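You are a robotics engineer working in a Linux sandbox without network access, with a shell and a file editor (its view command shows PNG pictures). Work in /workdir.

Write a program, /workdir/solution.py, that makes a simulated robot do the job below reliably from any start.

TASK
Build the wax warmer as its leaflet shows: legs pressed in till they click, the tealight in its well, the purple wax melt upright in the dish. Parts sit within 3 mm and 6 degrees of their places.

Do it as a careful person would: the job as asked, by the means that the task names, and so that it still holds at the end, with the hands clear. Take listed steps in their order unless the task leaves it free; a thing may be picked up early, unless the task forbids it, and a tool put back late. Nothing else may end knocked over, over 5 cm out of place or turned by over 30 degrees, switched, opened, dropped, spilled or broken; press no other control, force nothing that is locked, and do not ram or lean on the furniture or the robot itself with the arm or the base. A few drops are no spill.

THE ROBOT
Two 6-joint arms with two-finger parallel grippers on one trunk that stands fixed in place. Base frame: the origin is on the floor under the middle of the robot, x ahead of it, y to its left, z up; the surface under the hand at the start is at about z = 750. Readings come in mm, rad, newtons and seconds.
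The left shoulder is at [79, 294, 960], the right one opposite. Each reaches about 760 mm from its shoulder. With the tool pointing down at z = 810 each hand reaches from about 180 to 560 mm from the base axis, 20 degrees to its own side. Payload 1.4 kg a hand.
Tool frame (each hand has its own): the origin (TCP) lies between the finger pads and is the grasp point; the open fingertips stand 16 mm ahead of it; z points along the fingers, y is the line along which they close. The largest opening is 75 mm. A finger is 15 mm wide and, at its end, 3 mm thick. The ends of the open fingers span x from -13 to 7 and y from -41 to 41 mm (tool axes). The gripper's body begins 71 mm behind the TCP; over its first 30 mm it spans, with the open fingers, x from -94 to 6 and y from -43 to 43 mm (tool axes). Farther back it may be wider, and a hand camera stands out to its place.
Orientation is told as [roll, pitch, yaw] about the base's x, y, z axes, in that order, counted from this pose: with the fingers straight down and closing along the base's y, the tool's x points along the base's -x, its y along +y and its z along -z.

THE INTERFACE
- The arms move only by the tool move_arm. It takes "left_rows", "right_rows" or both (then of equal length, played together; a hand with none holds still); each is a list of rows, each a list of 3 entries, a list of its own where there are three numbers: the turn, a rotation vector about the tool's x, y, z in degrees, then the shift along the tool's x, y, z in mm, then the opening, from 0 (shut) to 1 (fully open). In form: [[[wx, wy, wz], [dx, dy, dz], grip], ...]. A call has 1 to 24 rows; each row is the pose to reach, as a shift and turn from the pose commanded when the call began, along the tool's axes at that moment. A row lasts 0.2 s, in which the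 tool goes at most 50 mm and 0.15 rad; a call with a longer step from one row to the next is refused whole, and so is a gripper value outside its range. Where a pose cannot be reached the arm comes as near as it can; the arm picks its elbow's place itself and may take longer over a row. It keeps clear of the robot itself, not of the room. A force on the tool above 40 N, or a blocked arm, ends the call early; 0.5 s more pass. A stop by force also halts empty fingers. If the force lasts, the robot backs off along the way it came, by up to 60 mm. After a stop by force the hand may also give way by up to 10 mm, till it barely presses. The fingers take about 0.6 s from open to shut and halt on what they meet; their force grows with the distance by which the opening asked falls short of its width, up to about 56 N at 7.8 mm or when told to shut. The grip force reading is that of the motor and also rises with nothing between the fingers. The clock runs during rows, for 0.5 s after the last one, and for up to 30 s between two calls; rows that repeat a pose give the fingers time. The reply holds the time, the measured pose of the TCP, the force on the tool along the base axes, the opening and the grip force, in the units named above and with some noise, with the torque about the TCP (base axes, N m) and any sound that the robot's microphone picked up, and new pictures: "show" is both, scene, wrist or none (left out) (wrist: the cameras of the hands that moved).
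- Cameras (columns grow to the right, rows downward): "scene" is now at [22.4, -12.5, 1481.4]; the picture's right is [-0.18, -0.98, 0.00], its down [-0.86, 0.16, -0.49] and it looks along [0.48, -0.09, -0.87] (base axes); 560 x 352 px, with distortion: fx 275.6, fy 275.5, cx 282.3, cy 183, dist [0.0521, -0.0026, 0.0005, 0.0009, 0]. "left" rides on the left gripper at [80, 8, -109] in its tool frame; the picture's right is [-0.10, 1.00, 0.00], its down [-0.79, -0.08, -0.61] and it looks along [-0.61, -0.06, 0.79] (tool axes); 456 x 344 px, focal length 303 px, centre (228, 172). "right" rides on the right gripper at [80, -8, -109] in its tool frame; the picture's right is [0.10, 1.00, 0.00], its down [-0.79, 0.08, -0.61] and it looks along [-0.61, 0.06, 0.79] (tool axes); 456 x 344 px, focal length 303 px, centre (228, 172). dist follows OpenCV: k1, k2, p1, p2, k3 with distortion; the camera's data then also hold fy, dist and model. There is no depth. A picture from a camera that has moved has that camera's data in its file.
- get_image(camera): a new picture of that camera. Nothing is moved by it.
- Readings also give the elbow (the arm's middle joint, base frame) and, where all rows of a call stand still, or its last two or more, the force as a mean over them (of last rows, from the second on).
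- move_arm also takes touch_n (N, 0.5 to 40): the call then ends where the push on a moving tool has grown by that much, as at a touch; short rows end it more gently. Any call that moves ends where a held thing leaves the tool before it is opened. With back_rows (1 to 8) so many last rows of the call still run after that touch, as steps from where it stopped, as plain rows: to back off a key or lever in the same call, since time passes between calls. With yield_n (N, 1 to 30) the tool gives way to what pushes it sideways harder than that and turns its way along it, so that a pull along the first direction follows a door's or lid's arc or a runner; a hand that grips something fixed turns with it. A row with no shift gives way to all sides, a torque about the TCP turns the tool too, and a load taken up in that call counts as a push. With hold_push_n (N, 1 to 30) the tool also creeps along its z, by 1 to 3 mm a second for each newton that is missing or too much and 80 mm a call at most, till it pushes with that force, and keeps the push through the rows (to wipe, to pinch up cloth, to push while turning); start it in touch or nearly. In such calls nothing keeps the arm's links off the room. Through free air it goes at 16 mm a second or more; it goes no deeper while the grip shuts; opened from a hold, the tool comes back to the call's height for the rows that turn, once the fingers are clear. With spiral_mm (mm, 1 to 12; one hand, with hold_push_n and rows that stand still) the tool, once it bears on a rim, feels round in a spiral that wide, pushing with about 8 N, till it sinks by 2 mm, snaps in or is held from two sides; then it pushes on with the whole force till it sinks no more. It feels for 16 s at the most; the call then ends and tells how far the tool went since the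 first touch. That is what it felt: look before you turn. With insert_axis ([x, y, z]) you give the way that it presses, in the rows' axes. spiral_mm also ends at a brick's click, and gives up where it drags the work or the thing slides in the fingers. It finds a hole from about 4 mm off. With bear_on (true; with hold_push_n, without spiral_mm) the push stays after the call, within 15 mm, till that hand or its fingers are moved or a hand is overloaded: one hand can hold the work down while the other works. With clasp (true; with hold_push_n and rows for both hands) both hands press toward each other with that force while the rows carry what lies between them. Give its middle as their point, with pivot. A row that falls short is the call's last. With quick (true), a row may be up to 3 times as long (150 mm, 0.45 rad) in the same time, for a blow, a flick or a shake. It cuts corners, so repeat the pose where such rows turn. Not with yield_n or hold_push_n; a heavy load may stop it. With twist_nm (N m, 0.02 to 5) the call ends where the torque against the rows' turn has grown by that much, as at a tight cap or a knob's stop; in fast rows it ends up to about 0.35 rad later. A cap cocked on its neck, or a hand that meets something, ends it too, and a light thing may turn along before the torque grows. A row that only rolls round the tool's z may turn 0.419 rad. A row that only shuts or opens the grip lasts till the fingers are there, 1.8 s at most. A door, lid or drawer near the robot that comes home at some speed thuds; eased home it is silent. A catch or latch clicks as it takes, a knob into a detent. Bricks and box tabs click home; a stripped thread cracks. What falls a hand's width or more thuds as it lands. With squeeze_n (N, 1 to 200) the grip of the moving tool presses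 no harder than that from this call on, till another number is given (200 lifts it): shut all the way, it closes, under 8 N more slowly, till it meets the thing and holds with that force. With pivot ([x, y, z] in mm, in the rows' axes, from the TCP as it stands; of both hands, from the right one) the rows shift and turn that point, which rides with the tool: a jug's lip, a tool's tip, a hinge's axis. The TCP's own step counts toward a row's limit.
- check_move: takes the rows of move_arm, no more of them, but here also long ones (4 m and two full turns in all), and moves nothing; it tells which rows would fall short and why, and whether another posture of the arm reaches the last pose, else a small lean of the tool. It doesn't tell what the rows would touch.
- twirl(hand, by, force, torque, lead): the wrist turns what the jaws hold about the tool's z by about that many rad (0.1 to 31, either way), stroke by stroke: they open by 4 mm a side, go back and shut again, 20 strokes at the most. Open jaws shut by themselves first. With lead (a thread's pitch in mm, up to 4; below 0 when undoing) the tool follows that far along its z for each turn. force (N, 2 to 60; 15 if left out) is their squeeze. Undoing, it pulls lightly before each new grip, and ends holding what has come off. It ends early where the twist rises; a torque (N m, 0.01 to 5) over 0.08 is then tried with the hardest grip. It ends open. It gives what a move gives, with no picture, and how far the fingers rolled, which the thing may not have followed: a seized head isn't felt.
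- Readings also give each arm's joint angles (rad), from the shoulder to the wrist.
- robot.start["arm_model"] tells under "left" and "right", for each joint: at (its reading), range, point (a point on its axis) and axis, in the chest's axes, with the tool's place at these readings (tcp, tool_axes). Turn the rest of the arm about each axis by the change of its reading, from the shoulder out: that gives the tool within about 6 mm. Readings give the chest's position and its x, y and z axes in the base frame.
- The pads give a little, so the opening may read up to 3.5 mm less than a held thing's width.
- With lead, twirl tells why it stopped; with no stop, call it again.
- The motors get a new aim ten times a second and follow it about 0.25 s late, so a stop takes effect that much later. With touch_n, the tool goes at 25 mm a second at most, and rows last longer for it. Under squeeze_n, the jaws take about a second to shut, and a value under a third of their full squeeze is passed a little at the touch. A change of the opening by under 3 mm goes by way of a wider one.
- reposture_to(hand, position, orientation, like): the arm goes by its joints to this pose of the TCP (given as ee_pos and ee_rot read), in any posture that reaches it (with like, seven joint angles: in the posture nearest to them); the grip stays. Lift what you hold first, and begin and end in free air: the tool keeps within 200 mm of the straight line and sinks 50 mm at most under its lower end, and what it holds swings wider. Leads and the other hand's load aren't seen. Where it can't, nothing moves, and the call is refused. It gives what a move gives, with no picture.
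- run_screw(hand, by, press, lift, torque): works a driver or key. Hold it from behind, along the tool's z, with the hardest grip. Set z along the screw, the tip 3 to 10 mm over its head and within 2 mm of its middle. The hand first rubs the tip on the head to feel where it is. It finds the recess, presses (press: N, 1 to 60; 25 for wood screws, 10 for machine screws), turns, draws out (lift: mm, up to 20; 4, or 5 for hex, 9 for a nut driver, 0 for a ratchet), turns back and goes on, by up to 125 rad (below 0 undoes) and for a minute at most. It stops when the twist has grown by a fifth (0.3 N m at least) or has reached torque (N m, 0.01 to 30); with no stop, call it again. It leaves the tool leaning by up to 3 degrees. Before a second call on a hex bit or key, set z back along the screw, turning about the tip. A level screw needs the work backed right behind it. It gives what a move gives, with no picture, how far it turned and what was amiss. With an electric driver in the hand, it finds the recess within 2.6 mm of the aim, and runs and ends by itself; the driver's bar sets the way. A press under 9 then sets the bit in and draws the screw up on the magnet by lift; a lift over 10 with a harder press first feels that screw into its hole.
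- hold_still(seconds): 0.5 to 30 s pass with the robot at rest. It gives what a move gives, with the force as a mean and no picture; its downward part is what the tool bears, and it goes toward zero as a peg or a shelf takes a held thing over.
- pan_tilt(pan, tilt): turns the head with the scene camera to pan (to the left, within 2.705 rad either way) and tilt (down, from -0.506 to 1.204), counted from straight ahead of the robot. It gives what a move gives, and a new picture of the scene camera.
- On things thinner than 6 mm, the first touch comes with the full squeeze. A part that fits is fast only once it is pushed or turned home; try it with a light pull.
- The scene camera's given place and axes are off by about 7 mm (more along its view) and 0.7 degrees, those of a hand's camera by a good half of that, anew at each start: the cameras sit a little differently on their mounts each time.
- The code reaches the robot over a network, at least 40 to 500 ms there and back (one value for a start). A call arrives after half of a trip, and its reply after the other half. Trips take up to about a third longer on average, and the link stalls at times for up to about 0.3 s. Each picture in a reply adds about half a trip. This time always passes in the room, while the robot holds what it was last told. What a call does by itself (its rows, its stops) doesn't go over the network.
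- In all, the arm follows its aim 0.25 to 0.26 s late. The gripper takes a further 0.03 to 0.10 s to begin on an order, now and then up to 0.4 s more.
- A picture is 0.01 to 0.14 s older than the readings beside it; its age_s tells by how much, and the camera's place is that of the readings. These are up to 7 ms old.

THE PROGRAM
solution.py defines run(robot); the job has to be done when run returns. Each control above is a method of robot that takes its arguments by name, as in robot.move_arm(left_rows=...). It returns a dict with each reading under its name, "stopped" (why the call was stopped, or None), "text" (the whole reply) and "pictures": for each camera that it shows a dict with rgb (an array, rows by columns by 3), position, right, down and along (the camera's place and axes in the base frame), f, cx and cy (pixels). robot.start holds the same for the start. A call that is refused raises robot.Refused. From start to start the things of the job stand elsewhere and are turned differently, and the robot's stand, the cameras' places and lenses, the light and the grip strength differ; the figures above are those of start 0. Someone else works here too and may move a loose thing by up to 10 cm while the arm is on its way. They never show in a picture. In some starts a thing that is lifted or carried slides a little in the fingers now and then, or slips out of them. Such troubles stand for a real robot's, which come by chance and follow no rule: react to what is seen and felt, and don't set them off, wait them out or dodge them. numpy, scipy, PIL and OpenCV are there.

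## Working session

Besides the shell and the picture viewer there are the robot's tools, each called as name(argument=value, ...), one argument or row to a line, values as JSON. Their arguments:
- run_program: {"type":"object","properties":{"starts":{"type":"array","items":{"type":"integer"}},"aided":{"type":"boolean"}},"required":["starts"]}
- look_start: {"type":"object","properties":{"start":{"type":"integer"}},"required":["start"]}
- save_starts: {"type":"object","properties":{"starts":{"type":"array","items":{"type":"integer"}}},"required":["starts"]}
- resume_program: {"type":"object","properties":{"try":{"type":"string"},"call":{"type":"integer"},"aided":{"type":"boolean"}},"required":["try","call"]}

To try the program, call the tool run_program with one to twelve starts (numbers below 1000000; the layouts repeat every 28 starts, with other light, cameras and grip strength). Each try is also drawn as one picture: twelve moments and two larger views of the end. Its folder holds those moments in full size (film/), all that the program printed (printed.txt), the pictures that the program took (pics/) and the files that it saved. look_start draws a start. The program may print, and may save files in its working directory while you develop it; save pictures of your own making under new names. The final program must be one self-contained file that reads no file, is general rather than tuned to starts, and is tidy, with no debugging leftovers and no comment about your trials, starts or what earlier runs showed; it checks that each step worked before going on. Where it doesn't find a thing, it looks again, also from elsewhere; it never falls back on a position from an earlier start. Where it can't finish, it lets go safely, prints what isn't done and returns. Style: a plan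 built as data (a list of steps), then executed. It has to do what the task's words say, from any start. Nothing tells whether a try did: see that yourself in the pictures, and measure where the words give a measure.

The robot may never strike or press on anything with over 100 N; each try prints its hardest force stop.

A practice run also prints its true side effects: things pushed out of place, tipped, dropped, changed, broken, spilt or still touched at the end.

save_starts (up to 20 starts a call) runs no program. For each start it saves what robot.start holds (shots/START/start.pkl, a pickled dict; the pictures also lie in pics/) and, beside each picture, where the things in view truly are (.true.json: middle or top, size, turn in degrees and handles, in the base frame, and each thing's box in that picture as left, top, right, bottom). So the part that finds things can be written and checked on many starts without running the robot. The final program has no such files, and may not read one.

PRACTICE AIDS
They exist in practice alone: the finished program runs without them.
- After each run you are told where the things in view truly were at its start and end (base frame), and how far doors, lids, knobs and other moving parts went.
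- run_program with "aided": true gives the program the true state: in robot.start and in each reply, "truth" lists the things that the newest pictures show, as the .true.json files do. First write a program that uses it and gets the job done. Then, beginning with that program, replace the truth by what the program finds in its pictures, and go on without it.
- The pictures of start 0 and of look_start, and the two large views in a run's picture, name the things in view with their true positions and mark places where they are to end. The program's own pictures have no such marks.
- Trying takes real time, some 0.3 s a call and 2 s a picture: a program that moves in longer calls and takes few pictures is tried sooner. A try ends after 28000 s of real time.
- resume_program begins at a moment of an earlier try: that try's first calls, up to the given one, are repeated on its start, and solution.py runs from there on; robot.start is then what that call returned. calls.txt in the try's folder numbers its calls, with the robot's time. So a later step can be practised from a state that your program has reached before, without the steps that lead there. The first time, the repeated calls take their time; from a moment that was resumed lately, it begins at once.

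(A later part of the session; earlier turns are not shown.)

```bash
cd /workdir && cat src/e_vision.py src/f_plan.py
```

```text
# ---------------------------------------------------------------- seeing

Outline = namedtuple('Outline', 'pixels normals tints sure curves motion')
RAY_STEPS = np.r_[np.arange(2.5, 30, 2.5), np.arange(30, 330, 4.0)]


def camera_pose(data):
    U, _, V = np.linalg.svd(np.array([data['right'], data['down'], data['along']], float).T)
    return frame(U @ V, data['position'])


def sample(image, pixels):
    flat = (pixels.reshape(len(pixels), -1, 2) - 0.5).astype(np.float32)
    values = cv2.remap(image, flat, None, cv2.INTER_CUBIC, borderMode=cv2.BORDER_REPLICATE)
    return values.reshape(pixels.shape[:-1] + image.shape[2:])


def response(change, level, tints):
    """How well colour changes across edges agree with the expected ones, whatever the light."""
    change = 140 * change / (level + 25)
    signed = (change * tints[:, None]).sum(-1)
    return np.where(tints.any(1)[:, None], signed, np.linalg.norm(change, axis=-1) / 1.7)


def hidden(eye, points, solids, owner=None):
    """Which points have something between them and the eye."""
    rays = points[:, None] + RAY_STEPS[:, None] * unit(eye - points)[:, None]
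    rays = np.where(RAY_STEPS[:, None] < np.linalg.norm(eye - points, axis=1)[:, None, None] - 35, rays, 1e4)
    blocked = np.zeros(len(points), bool)
    for solid in solids:
        if isinstance(solid, Arm):
            blocked |= (solid.distance(rays) < 1.5).any(1)
        elif solid.distance(rays[::4, ::4]).min() < 40:
            blocked |= (solid.distance(rays) < (-0.3 if solid is owner else 0.3)).any(1)
    return blocked


class Picture:
    """One picture, and the fitting of shapes to it."""

    def __init__(self, data, camera, solids):
        self.camera, self.belief, self.solids = camera, camera.belief, solids
        self.focal, self.centre = data['f'], np.array([data['cx'], data['cy']], float)
        rgb = np.ascontiguousarray(data['rgb'])
        if 'dist' in data:
            K = np.array([[data['f'], 0, data['cx']], [0, data.get('fy', data['f']), data['cy']], [0, 0, 1]])
            square = np.array([[data['f'], 0, data['cx']], [0, data['f'], data['cy']], [0, 0, 1]])
            rgb = cv2.undistort(rgb, K, np.array(data['dist'], float), None, square)
        self.image = rgb.astype(np.float32)
        self.blurred = cv2.GaussianBlur(self.image, (0, 0), 1.3)
        self.size = np.array(rgb.shape[1::-1])
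        self.random = np.random.default_rng(0)
        self.table_colour = None

    def project(self, points):
        """Pixels of points in the room, and whether they lie in the picture."""
        X = apply(invert(self.camera.pose()), points)
        pixels = self.focal * X[..., :2] / np.maximum(X[..., 2:], 1) + self.centre
        return pixels, (X[..., 2] > 40) & ((pixels > 4) & (pixels < self.size - 4)).all(-1)

    # outlines

    def outline(self, body, edges=None, spin=0.0, solids=None):
        """The visible edge points of a body, and how a twist of the body would move them."""
        T, camera = body.pose() @ frame(rz(spin)), self.camera.pose()
        eye, edges = apply(invert(T), camera[:3, 3]), edges or body.edges()
        traces = [edge.trace(eye, self.focal / np.linalg.norm(eye)) for edge in edges]
        curves = np.repeat(np.arange(len(edges)), [len(trace[0]) for trace in traces])
        points, tangents, inward = (np.vstack(part) for part in zip(*traces))
        points = apply(T, points)
        pixels, keep = self.project(points)
        keep &= points[:, 2] > TABLE + 2.5
        if keep.any() and not isinstance(body, Arm):
            keep[keep] = ~hidden(camera[:3, 3], points[keep], self.solids if solids is None else solids, body)
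        points, pixels, curves = points[keep], pixels[keep], curves[keep]
        depth = (points - camera[:3, 3]) @ camera[:3, 2]
        slopes = (self.focal * camera[:3, :2].T - (pixels - self.centre)[:, :, None] * camera[:3, 2])
        slopes /= depth[:, None, None]
        along, inside = (np.einsum('nij,nj->ni', slopes, v[keep] @ T[:3, :3].T) for v in (tangents, inward))
        normals = unit(along[:, ::-1] * [1, -1])
        normals *= np.sign((normals * inside).sum(1, keepdims=True))
        motion = np.concatenate([np.cross(points[:, None], slopes), slopes], 2)
        tints, sure = np.array([edge.tint for edge in edges], float), np.array([not edge.faint for edge in edges])
        return Outline(pixels, normals, tints[curves], sure[curves], curves, motion)

    def agreement(self, outline, shifts):
        """For each of some ways to shift the edge points, how much of the outline the picture shows there."""
        at, across = outline.pixels[:, None] + shifts, 2 * outline.normals[:, None]
        inside, outside = sample(self.blurred, at + across), sample(self.blurred, at - across)
        strength = np.maximum(response(inside - outside, (inside + outside) / 2, outline.tints), 0)
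        return np.average(strength / (strength + 14), 0, 0.3 + outline.sure)

    def best_shift(self, outline, spread):
        """Search the poses that the belief allows for the one which the picture shows."""
        values, vectors = np.linalg.eigh(spread)
        moves = outline.motion @ (vectors * np.sqrt(np.maximum(values, 0)))
        sway, best, scale = np.sqrt(np.square(moves).sum((1, 2)).mean()), np.zeros(6), 1.5
        while sway * scale > 2:
            trials = best + scale * self.random.standard_normal((int(np.clip(5 * (sway * scale) ** 2, 200, 4000)), 6))
            trials[0] = best
            score = self.agreement(outline, (moves @ trials.T).transpose(0, 2, 1))
            best, scale = trials[(score - 0.002 * np.square(trials).sum(1)).argmax()], scale / 3.5
        return moves @ best

    def find_edges(self, outline, pixels, reach):
        """Distance from each point to the edge nearest along its normal, and whether there is one."""
        steps = np.arange(-reach - 1.5, reach + 1.6, 0.5)
        normals = outline.normals[:, None]
        at = pixels[:, None] + steps[:, None] * normals
        profile = sum(sample(self.image, at + side * normals[..., ::-1] * [1, -1]) for side in (-0.8, 0, 0.8)) / 3
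        slope = response(profile[:, 4:] - profile[:, :-4], profile.mean(1, keepdims=True), outline.tints)
        steps = steps[3:-3]
        before, here, after = slope[:, :-2], slope[:, 1:-1], slope[:, 2:]
        peaks = np.where((here >= after) & (here > before), here * np.exp(-0.5 * (steps / reach) ** 2), 0)
        best = np.arange(len(peaks)), peaks.argmax(1)
        bend = np.minimum(before[best] - 2 * here[best] + after[best], -1e-6)
        return steps[best[1]] + np.clip(0.25 * (before[best] - after[best]) / bend, -0.25, 0.25), peaks[best] > 6

    def fit(self, body, search=True):
        """Correct the belief by a body's outline, if that fits.

        Returns how much speaks for it: less than 0 if it does not fit, 0 if too little of it is in view.
        """
        belief, prior = self.belief, self.belief.mean.copy()
        rounds = [(4, 1.0 * search), (2.5, 0), (2, 0)]        # reach in pixels, share of the doubt that is searched
        while rounds:
            (reach, doubt), outline = rounds.pop(0), self.outline(body)
            if outline.sure.sum() < 9:
                belief.mean = prior
                return 0.0
            J = body.jacobian() - self.camera.jacobian()
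            spread = J @ belief.cov @ J.T
            shift = self.best_shift(outline, doubt * spread)
            if doubt == 1 and abs(shift).max() > 15:
                rounds.insert(0, (4, 0.04))
            offsets, found = self.find_edges(outline, outline.pixels + shift, reach)
            H = np.einsum('ni,nij->nj', outline.normals, outline.motion)
            measured = offsets + (shift * outline.normals).sum(1) + H @ J @ (belief.mean - prior)
            same = outline.curves[:, None] == np.unique(outline.curves)
            trust = found * np.minimum(1, 16 / (same @ same.sum(0))) / 0.45 ** 2
            misses = offsets
            for scale in (reach / 2, reach / 3, reach / 4):
                weights = trust / (1 + (misses / scale) ** 2) ** 2
                shared = weights[:, None] * same          # each curve may be off as a whole by a part of a pixel
                W = np.diag(weights) - shared / (shared.sum(0) + 1 / 0.35 ** 2) @ shared.T
                gain = np.linalg.solve(np.eye(6) + H.T @ W @ H @ spread, H.T @ W)
                pull = gain @ measured
                misses = measured - H @ spread @ pull
            belief.mean = prior + belief.cov @ J.T @ pull
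        merit = outline.sure / np.sqrt(same @ same.sum(0)) @ ((found & (abs(misses) < 1.1)) - 0.55)
        if merit <= 0 or pull @ spread @ pull > max(30, 5 * merit):
            belief.mean = prior
            return np.clip(merit, -2, -0.5)
        cov = belief.cov - belief.cov @ J.T @ gain @ H @ J @ belief.cov
        belief.cov = (cov + cov.T) / 2
        return merit

    def fit_spin(self, body):
        """Turn a thing with three holes until they lie where the picture has them."""
        holes, spins = [edge for edge in body.shape.edges if edge.keyed], np.arange(-60, 60, 2) * DEG
        scores = np.zeros(len(spins))
        for i, spin in enumerate(spins):
            outline = self.outline(body, holes, spin, [s for s in self.solids if isinstance(s, Arm)])
            if len(outline.pixels) >= 16:
                scores[i] = self.agreement(outline, np.zeros((1, 1, 2)))[0]
        best = scores.argmax()
        rival = scores[abs(wrap(spins - spins[best], 120 * DEG)) > 14 * DEG].max()
        if scores[best] > 0.3 and scores[best] > 1.4 * rival:
            body.attach(body.parent)
            body.local = body.local @ frame(rz(spins[best]))
            turn = np.eye(Belief.SIZE)
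            turn[body.at, body.at] = adjoint(frame(rz(-spins[best])))
            self.belief.cov = turn @ self.belief.cov @ turn.T
            self.belief.reset(slice(body.at.start + 2, body.at.start + 3), [3 * DEG])
            self.fit(body)

    def track(self, body, search=True):
        fits = self.fit(body, search) > 0
        if fits and not body.spin_known():
            self.fit_spin(body)
        return fits

    # searching the table

    def colours(self, points):
        """log(R/G), log(B/G) and log(G) at points in the room; not a number where they are out of view."""
        pixels, inside = self.project(points)
        r, g, b = np.moveaxis(np.log(np.maximum(sample(self.image, pixels), 0) + 6), -1, 0)
        return np.where(inside[..., None], np.stack([r - g, b - g, g], -1), np.nan)

    def wall_behind(self, leaflet):
        """How far behind the leaflet's middle the wall stands: a dark line runs along it, just above its foot."""
        gaps = np.arange(104, 220, 2.0)
        grid = leaflet + np.stack(np.meshgrid(gaps, np.arange(240, 700, 5), [0], indexing='ij'), -1)[:, :, 0]
        return gaps[np.median(np.nan_to_num(self.colours(grid)[..., 2], nan=9.0), 1).argmin()] - 11

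    def covered(self, bodies, points):
        """Which points lie behind some of the given bodies."""
        cover = np.zeros(self.image.shape[:2], np.float32)
        for body in bodies:
            across, up = np.linspace(-1, 1, 61) * (body.shape.radius + 3), np.linspace(0, body.shape.height, 12)
            grid = np.stack(np.meshgrid(across, across, up), -1)
            corners = self.project(apply(body.pose(), grid[body.shape.distance(grid) < 4]))[0]
            cv2.fillConvexPoly(cover, cv2.convexHull(np.int32(np.clip(corners, -2000, 2000))), 1.0)
        return sample(cover, self.project(points)[0]) > 0.3

    def search(self, mark, area, alike=(), alone=True):
        """The few places in an area where a coloured patch fits best, each with how well, from 0 to 1.

        Known things of `alike` colour are left out; a patch that is `alone` has bare table round it.
        """
        cell = 3.0
        x, y = np.meshgrid(np.arange(100, 850, cell), np.arange(-800, 650, cell), indexing='ij')
        points = np.stack([x, y, np.full(x.shape, TABLE + mark.height)], -1)
        colours = self.colours(points)
        if self.table_colour is None:
            middle = colours[(abs(x - 450) < 190) & (abs(y + 30) < 300) & (colours[..., 2] > 4.4)]
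            self.table_colour = np.median(middle, 0) if len(middle) > 500 else np.array([0.06, -0.2, 5.1])
        colours = np.nan_to_num(colours - self.table_colour, nan=9.0)

        def share(name):
            low, high = np.array(COLOURS[name]).T
            inside = np.minimum(colours - low, high - colours) / [0.04, 0.05, 0.2]
            return np.clip(inside.min(-1) + 0.5, 0, 1).astype(np.float32)

        own, table = share(mark.colour), share('table')
        covered = self.covered(alike, points)
        own[covered | ((points < area[0]) | (points > area[1]))[..., :2].any(-1)] = 0
        table[covered] = 0.5
        scores = []
        grid = np.stack(np.meshgrid(*[np.arange(-85, 86) * cell] * 2, [0], indexing='ij'), -1)[:, :, 0]
        for heading in mark.headings:
            u, v, _ = np.moveaxis(grid @ rz(heading), -1, 0)
            patch = mark.patch(u, v)
            gap = cv2.distanceTransform(np.uint8(~patch), cv2.DIST_L2, 5) * cell
            around = (gap > 8) & (gap < 22) & (u < mark.back)
            window = np.ix_(*[abs(grid[..., i]).max(1 - i) <= abs(grid[gap < 22, i]).max() for i in (0, 1)])

            def mean(values, kernel):
                return cv2.filter2D(values, -1, np.float32(kernel[window] / kernel.sum()))

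            bare = np.minimum(mean(table, around) / 0.35, 1) if alone else 1
            scores.append(mean(own, patch) * (1 - mean(own, around)) * bare)
        scores, places = np.array(scores), []
        for _ in range(3):
            heading, *at = np.unravel_index(scores.argmax(), scores.shape)
            place = np.r_[points[tuple(at)][:2], TABLE]
            places.append((scores.max(), frame(rz(mark.headings[heading]), place)))
            scores[:, np.hypot(x - place[0], y - place[1]) < 50] = 0
        return places


def weigh(pictures, body, guesses):
    """Keep that guess about a body which the pictures bear out best, and return how much speaks for it.

    `guesses` changes the belief for one guess after the other, and yields a head start for each.
    """
    before, best = body.save(), (-np.inf, 0.0, None)
    for favour in guesses:
        merit = sum(picture.fit(body) for picture in pictures)
        if merit + favour > best[0]:
            best = (merit + favour, merit, body.save())
        body.restore(before)
    if best[1] > 0:
        body.restore(best[2])
    return best[1]


def shifts(body):
    """Guesses that a body is where it is believed, or has shifted a little in the fingers or on its support."""
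    yield 1.0
    if isinstance(body.parent, Arm):
        for slide in np.arange(0, 0.4 * body.shape.height, 7):
            body.nudge(-slide * UP)
            body.loosen([0.015, 0.12, 0.015, 1.2, 0.2, 4], body.parent.grip_axes())
            yield -0.5
    else:
        turns = body.shape.keyed or body.shape is BLOCK or tilt_of(body.pose()) > 0.5
        sigma = [0.1, 0.1, 0, 4, 4, 4] if body.parent else [0, 0, 0.2 * turns, 10, 10, 0]
        body.loosen(sigma, frame(position=body.middle()))
        yield 0.0


# ---------------------------------------------------------------- choosing poses and ways

TIP_CORNERS = np.array([[6.3, 0, 16], [-8.3, 0, 16]])
STRETCHED = 0.95                                     # below this the elbow follows small moves poorly
SPINS = np.array([frame(rz(spin * DEG)) for spin in range(0, 360, 10)])


def heading_of(T):
    return np.arctan2(-T[0, 1], T[1, 1])


def hold_poses(grip):
    """Poses of the tool in the axes of a part that it grips, by kind and by spin; and the pitch of each kind."""
    poses, pitches = [], []
    for pitch, tips, side in product(np.arange(-175, 181, 5), grip.tips, (1, -1) if grip.offset else (1,)):
        R = ry(pitch * DEG) @ TOOL_DOWN
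        height = tips - ((TIP_CORNERS - ANCHOR) @ R[2]).min() if abs(pitch) <= 65 else grip.waist
        poses.append(frame(R, [0, side * grip.offset, height] - R @ ANCHOR))
        pitches.append(pitch)
    return SPINS @ np.array(poses)[:, None], np.array(pitches)


def opening_for(shape, T):
    """How far to open the fingers for a part at T: less between the walls of the dish, or for one on its side."""
    if shape is MELT and T[2, 3] > TABLE + 60:
        return shape.grip.width + 6
    return shape.grip.opening if tilt_of(T) < 0.8 else min(shape.grip.width + 16, FULL_OPENING)


def above(arm, T, height):
    """Joint angles with the tool that much higher, leaning forward where it must."""
    heading = arm.heading_to(T[:3, 3])
    for lean in np.arange(0, 50, 4) * DEG:
        R = rz(heading) @ ry(-lean) @ rz(-heading) @ T[:3, :3]
        q = arm.inverse(frame(R, T[:3, 3] + height * UP), 0.05)
        if q is not None and q[2] > STRETCHED - 0.2:
            return q
    return None


def tucked(arm, q):
    return np.r_[q[0], arm.park[1:]]


def strain(q):
    """How awkward a posture is."""
    margin = min((q - LOWEST).min(), (HIGHEST - q).min())
    return 12 * abs(q[4] - np.pi / 2) + 5 * abs(q[5]) + 150 * max(0.2 - margin, 0) + 400 * max(STRETCHED - q[2], 0)


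class Room:
    """What one arm has to keep clear of, as believed now."""

    def __init__(self, arm, other, things, corner):
        self.arm, self.other, self.corner = arm, other.spheres(other.joints(), other.width)[:2], corner
        self.things = [(thing, invert(thing.pose())) for thing in things if thing is not arm.held]
        self.load = np.zeros((0, 3))
        if arm.held:
            shape, turns = arm.held.shape, np.arange(10) * 2 * np.pi / 10
            self.load = apply(arm.held.relative(), [(shape.radius * np.cos(a), shape.radius * np.sin(a), z)
                                                    for a in turns for z in np.linspace(0, shape.height, 3)])

    def gaps(self, centres, radii, but=None):
        """For each sphere, its gap to the nearest thing other than `but`."""
        p = centres - self.corner
        table, wall = p[:, 2], -p[:, 0]
        next_table = np.minimum(np.maximum(720 - p[:, 1], p[:, 2] - 130), easel(p - [-200, 985, 0]))
        other = (np.linalg.norm(centres[:, None] - self.other[0], axis=2) - self.other[1]).min(1) - 33
        things = [thing.shape.distance(apply(T, centres)) for thing, T in self.things if thing is not but]
        return np.min([table, wall, next_table, other, *things], 0) - radii - self.arm.berth

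    def clearance(self, q, width):
        """The least gap of the arm and its load to anything."""
        centres, radii, _ = self.arm.spheres(q, width)
        load = apply(self.arm.forward(q), self.load)
        gap = self.gaps(np.vstack([centres, load]), np.r_[radii, np.zeros(len(load))]).min()
        return min(gap, self.arm.trunk_gap(q, width) + 10)

    def grip_gaps(self, q, width, part):
        """The least gaps of the arm and of its fingertips to anything but the part that they are at."""
        centres, radii, tips = self.arm.spheres(q, width)
        gaps = self.gaps(centres, radii, part)
        return min(gaps[~tips].min(), self.arm.trunk_gap(q, width)), gaps[tips].min()

    def route(self, goal):
        """The shortest of some ways to a posture that keeps clear of everything, or None."""
        arm, start, width = self.arm, self.arm.joints(), max(self.arm.width, 10)
        ends = [(arm.forward(q)[:3, 3], self.clearance(q, width)) for q in (start, goal)]
        checked = {}

        def exits(q):
            lifts = [lift for lift in (above(arm, arm.forward(q), h) for h in (50, 110, 170)) if lift is not None]
            return [[]] + [[lift] for lift in lifts] + [[tucked(arm, q)]] + [[lift, tucked(arm, q)] for lift in lifts[1:2]]

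        def spare(a, b):
            key = a.tobytes() + b.tobytes()
            if key not in checked:
                checked[key] = min(self.clearance(q, width) - min(30, *(
                    gap - 3 + 0.25 * np.linalg.norm(arm.forward(q)[:3, 3] - end) for end, gap in ends))
                    for q in np.linspace(a, b, int(abs(b - a).max() / 0.05) + 2))
            return checked[key]

        routes = [[start, *out, *back[::-1], goal] for out, back in product(exits(start), exits(goal))]
        routes.sort(key=lambda route: np.linalg.norm(np.diff(route, axis=0) * [2, 2, 2, 1, 1, 0.5], axis=1).sum())
        best = (-np.inf, None)
        for route in routes:
            least = min(spare(a, b) for a, b in zip(route, route[1:]))
            if least > best[0]:
                best = (least, route)
            if least >= 0:
                break
        return best[1][1:] if best[0] > -15 else None

    def hold_costs(self, part, hands, width, slack):
        """What speaks against each of some poses of the hand at a part. The tips may lack `slack` of room."""
        costs = np.full(hands.shape[:-2], np.inf)
        for index in zip(*np.nonzero((hands[..., 2, 2] < -0.41) & (abs(hands[..., 2, 1]) < 0.38))):
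            hand = hands[index]
            q = self.arm.inverse(hand, 0.07)
            if q is None or q[2] < STRETCHED - 0.3 or self.arm.inverse(raised(hand, 35), 0.04) is None:
                continue
            gap, tip_gap = self.grip_gaps(q, width, part)
            if gap < 6 or tip_gap < -slack:
                continue
            for height in (35, 85):
                lifted = above(self.arm, hand, height)
                gap = -1 if lifted is None else min(gap, *self.grip_gaps(lifted, width, part))
            if gap > 2:
                costs[index] = strain(q) + 600 / min(gap, 25) + 100 * abs(hand[2, 1]) + 4 * max(8 - tip_gap, 0)
        return costs

    def vantage(self, target, heading, pitch, distance, solids, must_see):
        """The way to a free posture near the wished one from which the hand's camera sees a point, or None."""
        arm, mount = self.arm, self.arm.camera.relative()
        choices = []
        for turn, tilt, further in product(np.arange(-90, 91, 10), (-20, -10, 0, 10, 20), (0, 40, 90, 150)):
            R = rz(heading + turn * DEG) @ ry(pitch + tilt * DEG) @ TOOL_DOWN
            T = frame(R, target - R @ apply(mount, unit(np.array([0, -0.23, 1])) * (distance + further)))
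            q = arm.inverse(T, 0.08)
            gap = 0 if q is None else self.clearance(q, FULL_OPENING)
            if gap > 18:
                cost = 0.5 * abs(turn) + 0.8 * abs(tilt) + 0.25 * further + strain(q) + 1.5 * max(40 - gap, 0)
                if len(must_see):
                    cost += 70 * hidden(apply(T, mount[:3, 3]), np.array(must_see), solids).mean()
                choices.append((cost, q))
        postures = [q for _, q in sorted(choices, key=lambda choice: choice[0])]
        while postures:
            route = self.route(postures[0])
            if route:
                return route
            postures = [q for q in postures if abs(q - postures[0]).max() > 0.45]
        return None
```

```bash
cd /workdir && cat src/g_scene.py
```

```text
# ---------------------------------------------------------------- the things on the table

SLOTS = [frame(position=(0, y, 11)) for y in (-50, 0, 50)]           # of the legs, in their block


class Scene:
    """The things on the table, and the ways to find them."""

    def __init__(self, robot):
        self.belief = belief = Belief()
        self.link = Link(robot, belief)
        self.arms = self.link.arms
        self.head = Body(belief, None, None, np.eye(4), [0.01, 0.01, 0.01, 6, 6, 8])
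        self.ahead = self.gaze = tuple(robot.start['head pan, tilt'])
        self.untouched = [Body(belief, shape) for shape in (LEAFLET, BASE, BLOCK, RING, DISH, TEALIGHT, MELT)]
        self.leaflet, self.base, self.block, self.ring, self.dish, self.tealight, self.melt = self.untouched
        self.legs = [Body(belief, LEG, self.block, slot, [0.012, 0.012, 0, 1, 1, 0.4]) for slot in SLOTS]
        self.rest = Body(belief, REST, self.ring, frame(position=(0, 0, -14)))
        self.bodies = self.untouched + self.legs + [self.rest]
        self.wall_gap = 97.0

    def things(self):
        return [thing for thing in self.bodies if thing.known]

    def other(self, arm):
        return self.arms[1 - self.arms.index(arm)]

    def room(self, arm):
        return Room(arm, self.other(arm), self.things(), self.corner())

    def corner(self):
        """The foot of the wall behind the leaflet; it is taken to be nearer once an arm has touched something."""
        if not self.leaflet.known:
            return np.array([2000, 0, TABLE])
        return self.leaflet.pose()[:3, 3] + [self.wall_gap - min(15 * sum(arm.bumps for arm in self.arms), 30), 0, 0]

    def table(self, beyond=30):
        """The corners of the table inside its wooden border, with a strip beyond the wall for what stands tall."""
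        if not self.leaflet.known:
            return np.array([[0, -1000, 0], [1000, 1000, 0]])
        return self.corner() + [[-378, -230, 0], [beyond, 715, 0]]

    def disturb(self, part):
        """The part is no longer as it was laid out."""
        if part in self.untouched:
            self.untouched.remove(part)
        if self.rest.parent is part:
            self.rest.attach(None)

    # moving about

    def rise(self, arm, height):
        """Take a hand straight up, as far as it goes."""
        lifts = [above(arm, arm.pose(), share * height) for share in (0.25, 0.5, 1)]
        arm.fly([q for q in lifts if q is not None] or [arm.joints()], 15.0)

    def travel(self, arm, goal):
        if goal is None:
            raise Mishap(f'the {arm.side} hand cannot reach that far')
        if abs(goal - arm.joints()).max() > 0.06:
            route = self.room(arm).route(goal)
            if not route:
                raise Mishap(f'the {arm.side} arm has no free way')
            arm.fly(route)

    def park(self):
        """Take both arms out of the view; one may have to wait for the other."""
        first, second = sorted(self.arms, key=lambda arm: arm.held is not None)
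        for turn, arm in enumerate((first, second, first)):
            try:
                if abs(arm.park - arm.joints()).max() > 0.2:
                    self.travel(arm, tucked(arm, arm.joints()))
                    self.travel(arm, arm.park)
            except Mishap:
                if turn:
                    raise

    def face(self, arm, target, turn=0, pitch=-20, distance=220, must_see=()):
        """Bring a hand's camera to where it sees a point, if it can."""
        solids = [thing for thing in self.things() if not isinstance(thing.parent, Arm)]
        if arm.grip < 1:
            arm.set_opening(FULL_OPENING)
        route = self.room(arm).vantage(target, arm.heading_to(target) + turn, pitch * DEG, distance, solids, must_see)
        if route:
            arm.fly(route)
        return bool(route)

    # looking

    def picture(self, arm=None):
        name = arm.side if arm else 'scene'
        data = self.link.call('get_image', camera=name)['pictures'][name]
        if not arm:
            self.head.local = camera_pose(data)
        return Picture(data, arm.camera if arm else self.head, self.things() + self.arms)

    def look(self, arms, focus=()):
        """Correct the belief by the hands' pictures. Returns them, and the things in `focus` that were missed."""
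        self.link.call('hold_still', seconds=0.5)
        pictures = [self.picture(arm) for arm in arms]
        missed = [thing for thing in focus if weigh(pictures, thing, shifts(thing)) <= 0]
        for picture, thing in product(pictures, self.things()):
            if thing in focus and thing not in missed and not thing.spin_known():
                picture.fit_spin(thing)
            elif thing not in focus and thing not in (self.leaflet, self.rest):
                picture.track(thing)
        return pictures, missed

    def expect(self, arms, *things):
        for thing in self.look(arms, things)[1]:
            raise Mishap(f'the {thing.shape.name} is not where it was')

    def views(self):
        """Pictures of the table: straight ahead first, then from elsewhere."""
        for turn, nod in ((0, 0), (0.35, 0.1), (-0.35, 0.1), (0, -0.15)):
            self.park()
            gaze = (self.ahead[0] + turn, min(self.ahead[1] + nod, 1.2))
            if gaze != self.gaze:
                self.link.call('pan_tilt', pan=gaze[0], tilt=gaze[1])
                self.head.loosen([0.003, 0.003, 0.003, 1, 1, 1])
                self.gaze = gaze
            yield self.picture()
        for arm, swing in product([arm for arm in self.arms if not arm.held], (0.0, 0.5)):
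            self.park()
            self.travel(arm, np.r_[swing, arm.park[1:]])
            yield self.picture(arm)

    def survey(self, needed):
        """Find the things that are laid out, or see that they are still where they were."""
        missing = self.untouched
        for picture in self.views():
            missing = [thing for thing in missing if not self.locate(picture, thing)]
            if not any(thing in missing for thing in needed):
                return
        raise Mishap('cannot find the ' + ', the '.join(t.shape.name for t in needed if t in missing))

    def locate(self, picture, thing):
        """Find a standing thing in a picture of the table; the leaflet comes first."""
        if thing.known and (thing is self.leaflet or picture.fit(thing) > 0):
            return True
        if not (self.leaflet.known or thing is self.leaflet):
            return False
        score, T = picture.search(thing.shape.mark, self.table(), [self.leaflet] * self.leaflet.known)[0]
        if score < 0.4:
            return False
        if thing.known:
            if np.linalg.norm((T - thing.pose())[:2, 3]) < 10:
                return True
            if thing.shape.keyed:
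                T[:3, :3] = rz(yaw_of(thing.pose()))
            elif (T[:3, 0] @ thing.pose()[:3, 0]) < 0:
                T = T @ frame(rz(np.pi))
        spin = 1.0 if thing.shape.keyed else 0.06 if len(thing.shape.mark.headings) > 1 else 0
        sigma = [0.002, 0.002, spin, 15, 15, 6 if thing is self.ring and thing.known else 0.3]
        thing.put(None, raised(T, 14 * (thing is self.ring)), sigma)
        picture.solids = self.things() + self.arms
        picture.track(thing, search=False)
        if thing is self.leaflet:
            self.wall_gap = picture.wall_behind(thing.pose()[:3, 3])
        return True

    def calibrate(self):
        """Learn each arm's errors from views of the base."""
        for arm in self.arms:
            for turn, pitch, distance in ((0, -15, 300), (30, -35, 260), (-30, -20, 240)):
                if self.face(arm, self.base.middle(), turn * DEG, pitch, distance) and self.look([arm], [self.base])[1]:
                    self.belief.reset(arm.offset, 1.6 * OFFSETS)
                    raise Mishap(f'the {arm.side} hand does not see the base')
                arm.berth = 0.0
            self.park()

    def inspect(self, thing):
        """Look at a thing with three holes from close by until it is known how they lie."""
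        target = apply(thing.pose(), thing.shape.height * UP)
        arms = sorted(self.arms, key=lambda arm: abs(np.linalg.norm(target - arm.shoulder) - 420))
        for distance, arm in product((220, 190), arms):
            if not thing.spin_known() and not arm.held and self.face(arm, target, 0, -12, distance):
                self.expect([arm], thing)
                self.park()
        if not thing.spin_known():
            raise Mishap(f'cannot see the holes of the {thing.shape.name}')

    # a part that has gone astray

    def find(self, part, homes):
        """Search for a part, in its homes (support, pose) and wherever its colour shows, and see how it lies."""
        spots, tried, last = [support.pose() @ seat for support, seat in homes], [], part.middle()
        for picture in self.views():
            spots += self.sightings(picture, part)
            for spot in sorted(spots, key=lambda spot: np.linalg.norm(spot[:2, 3] - last[:2])):
                if all(np.linalg.norm(spot - old) > 15 for old in tried):
                    tried.append(spot)
                    if self.identify(part, spot, homes):
                        return self.park()
        raise Mishap(f'cannot find the {part.shape.name}')

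    def sightings(self, picture, part):
        """Where the part's colour shows, on the table or on whatever the line of sight meets first."""
        mark, warm = part.shape.mark, (BLOCK, REST, LEG, TEALIGHT)
        alike = [thing for thing in self.things() if thing is self.leaflet or (part.shape in warm and thing.shape in warm)]
        spots = []
        for score, T in picture.search(mark, self.table(120), alike, alone=False):
            point = T[:3, 3] + mark.height * UP
            ray = point + np.arange(160, -1, -2)[:, None] * unit(picture.camera.pose()[:3, 3] - point)
            met = np.min([thing.distance(ray) for thing in self.things() if thing.shape is not LEG], 0) < 5
            point = ray[met.argmax()] if met.any() else point
            if score > 0.25 and point[0] < self.corner()[0] + 10:
                spots.append(frame(T[:3, :3], point))
        return spots

    def identify(self, part, spot, homes):
        point = spot[:3, 3]
        self.park()
        arms = sorted(self.arms, key=lambda arm: np.linalg.norm(point - arm.shoulder))
        arms = [arm for arm in arms if self.face(arm, point, must_see=[point + 10 * UP])]
        pictures = self.look(arms)[0]
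        for picture in pictures:
            picture.solids.append(part)
        if weigh(pictures, part, self.guesses(part, spot, homes)) > 3:
            return True
        part.lost = True
        return False

    def guesses(self, part, spot, homes):
        """The ways in which a part may lie near a spot: at home, flat on the table, or leaning on something."""
        shape, point = part.shape, spot[:3, 3]
        spin = [0, 0, 1.0 * shape.keyed, 0, 0, 0]
        for support, seat in homes:
            if np.linalg.norm((support.pose() @ seat - spot)[:2, 3]) < 70:
                part.put(support, raised(seat, 2), np.add(spin, [0.05, 0.05, 0, 2, 2, 3]))
                yield 1.0
        turns = 2 if shape is LEG else 10
        for (rest, height), lean, turn in product(shape.rests, (None, 0, 18, -18), range(turns)):
            tilt = rest + (lean or 0)
            if 0 <= tilt <= 180 and (tilt % 180 or not turn) and (not lean or shape is LEG or rest == 0):
                middle = np.r_[point[:2], TABLE + height] if lean is None else point
                part.put(None, shape.lying(yaw_of(spot) + 2 * np.pi * turn / turns, tilt, middle), spin)
                heading = 0.5 * turns ** 0.5 / 7 * bool(tilt % 180)
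                sigma = [0.005, 0.005, heading, 9, 9, 0.3] if lean is None else [0.12, 0.12, heading, 9, 9, 9]
                part.loosen(sigma, frame(position=middle))
                yield 1.0 if lean is None else 0.0
```

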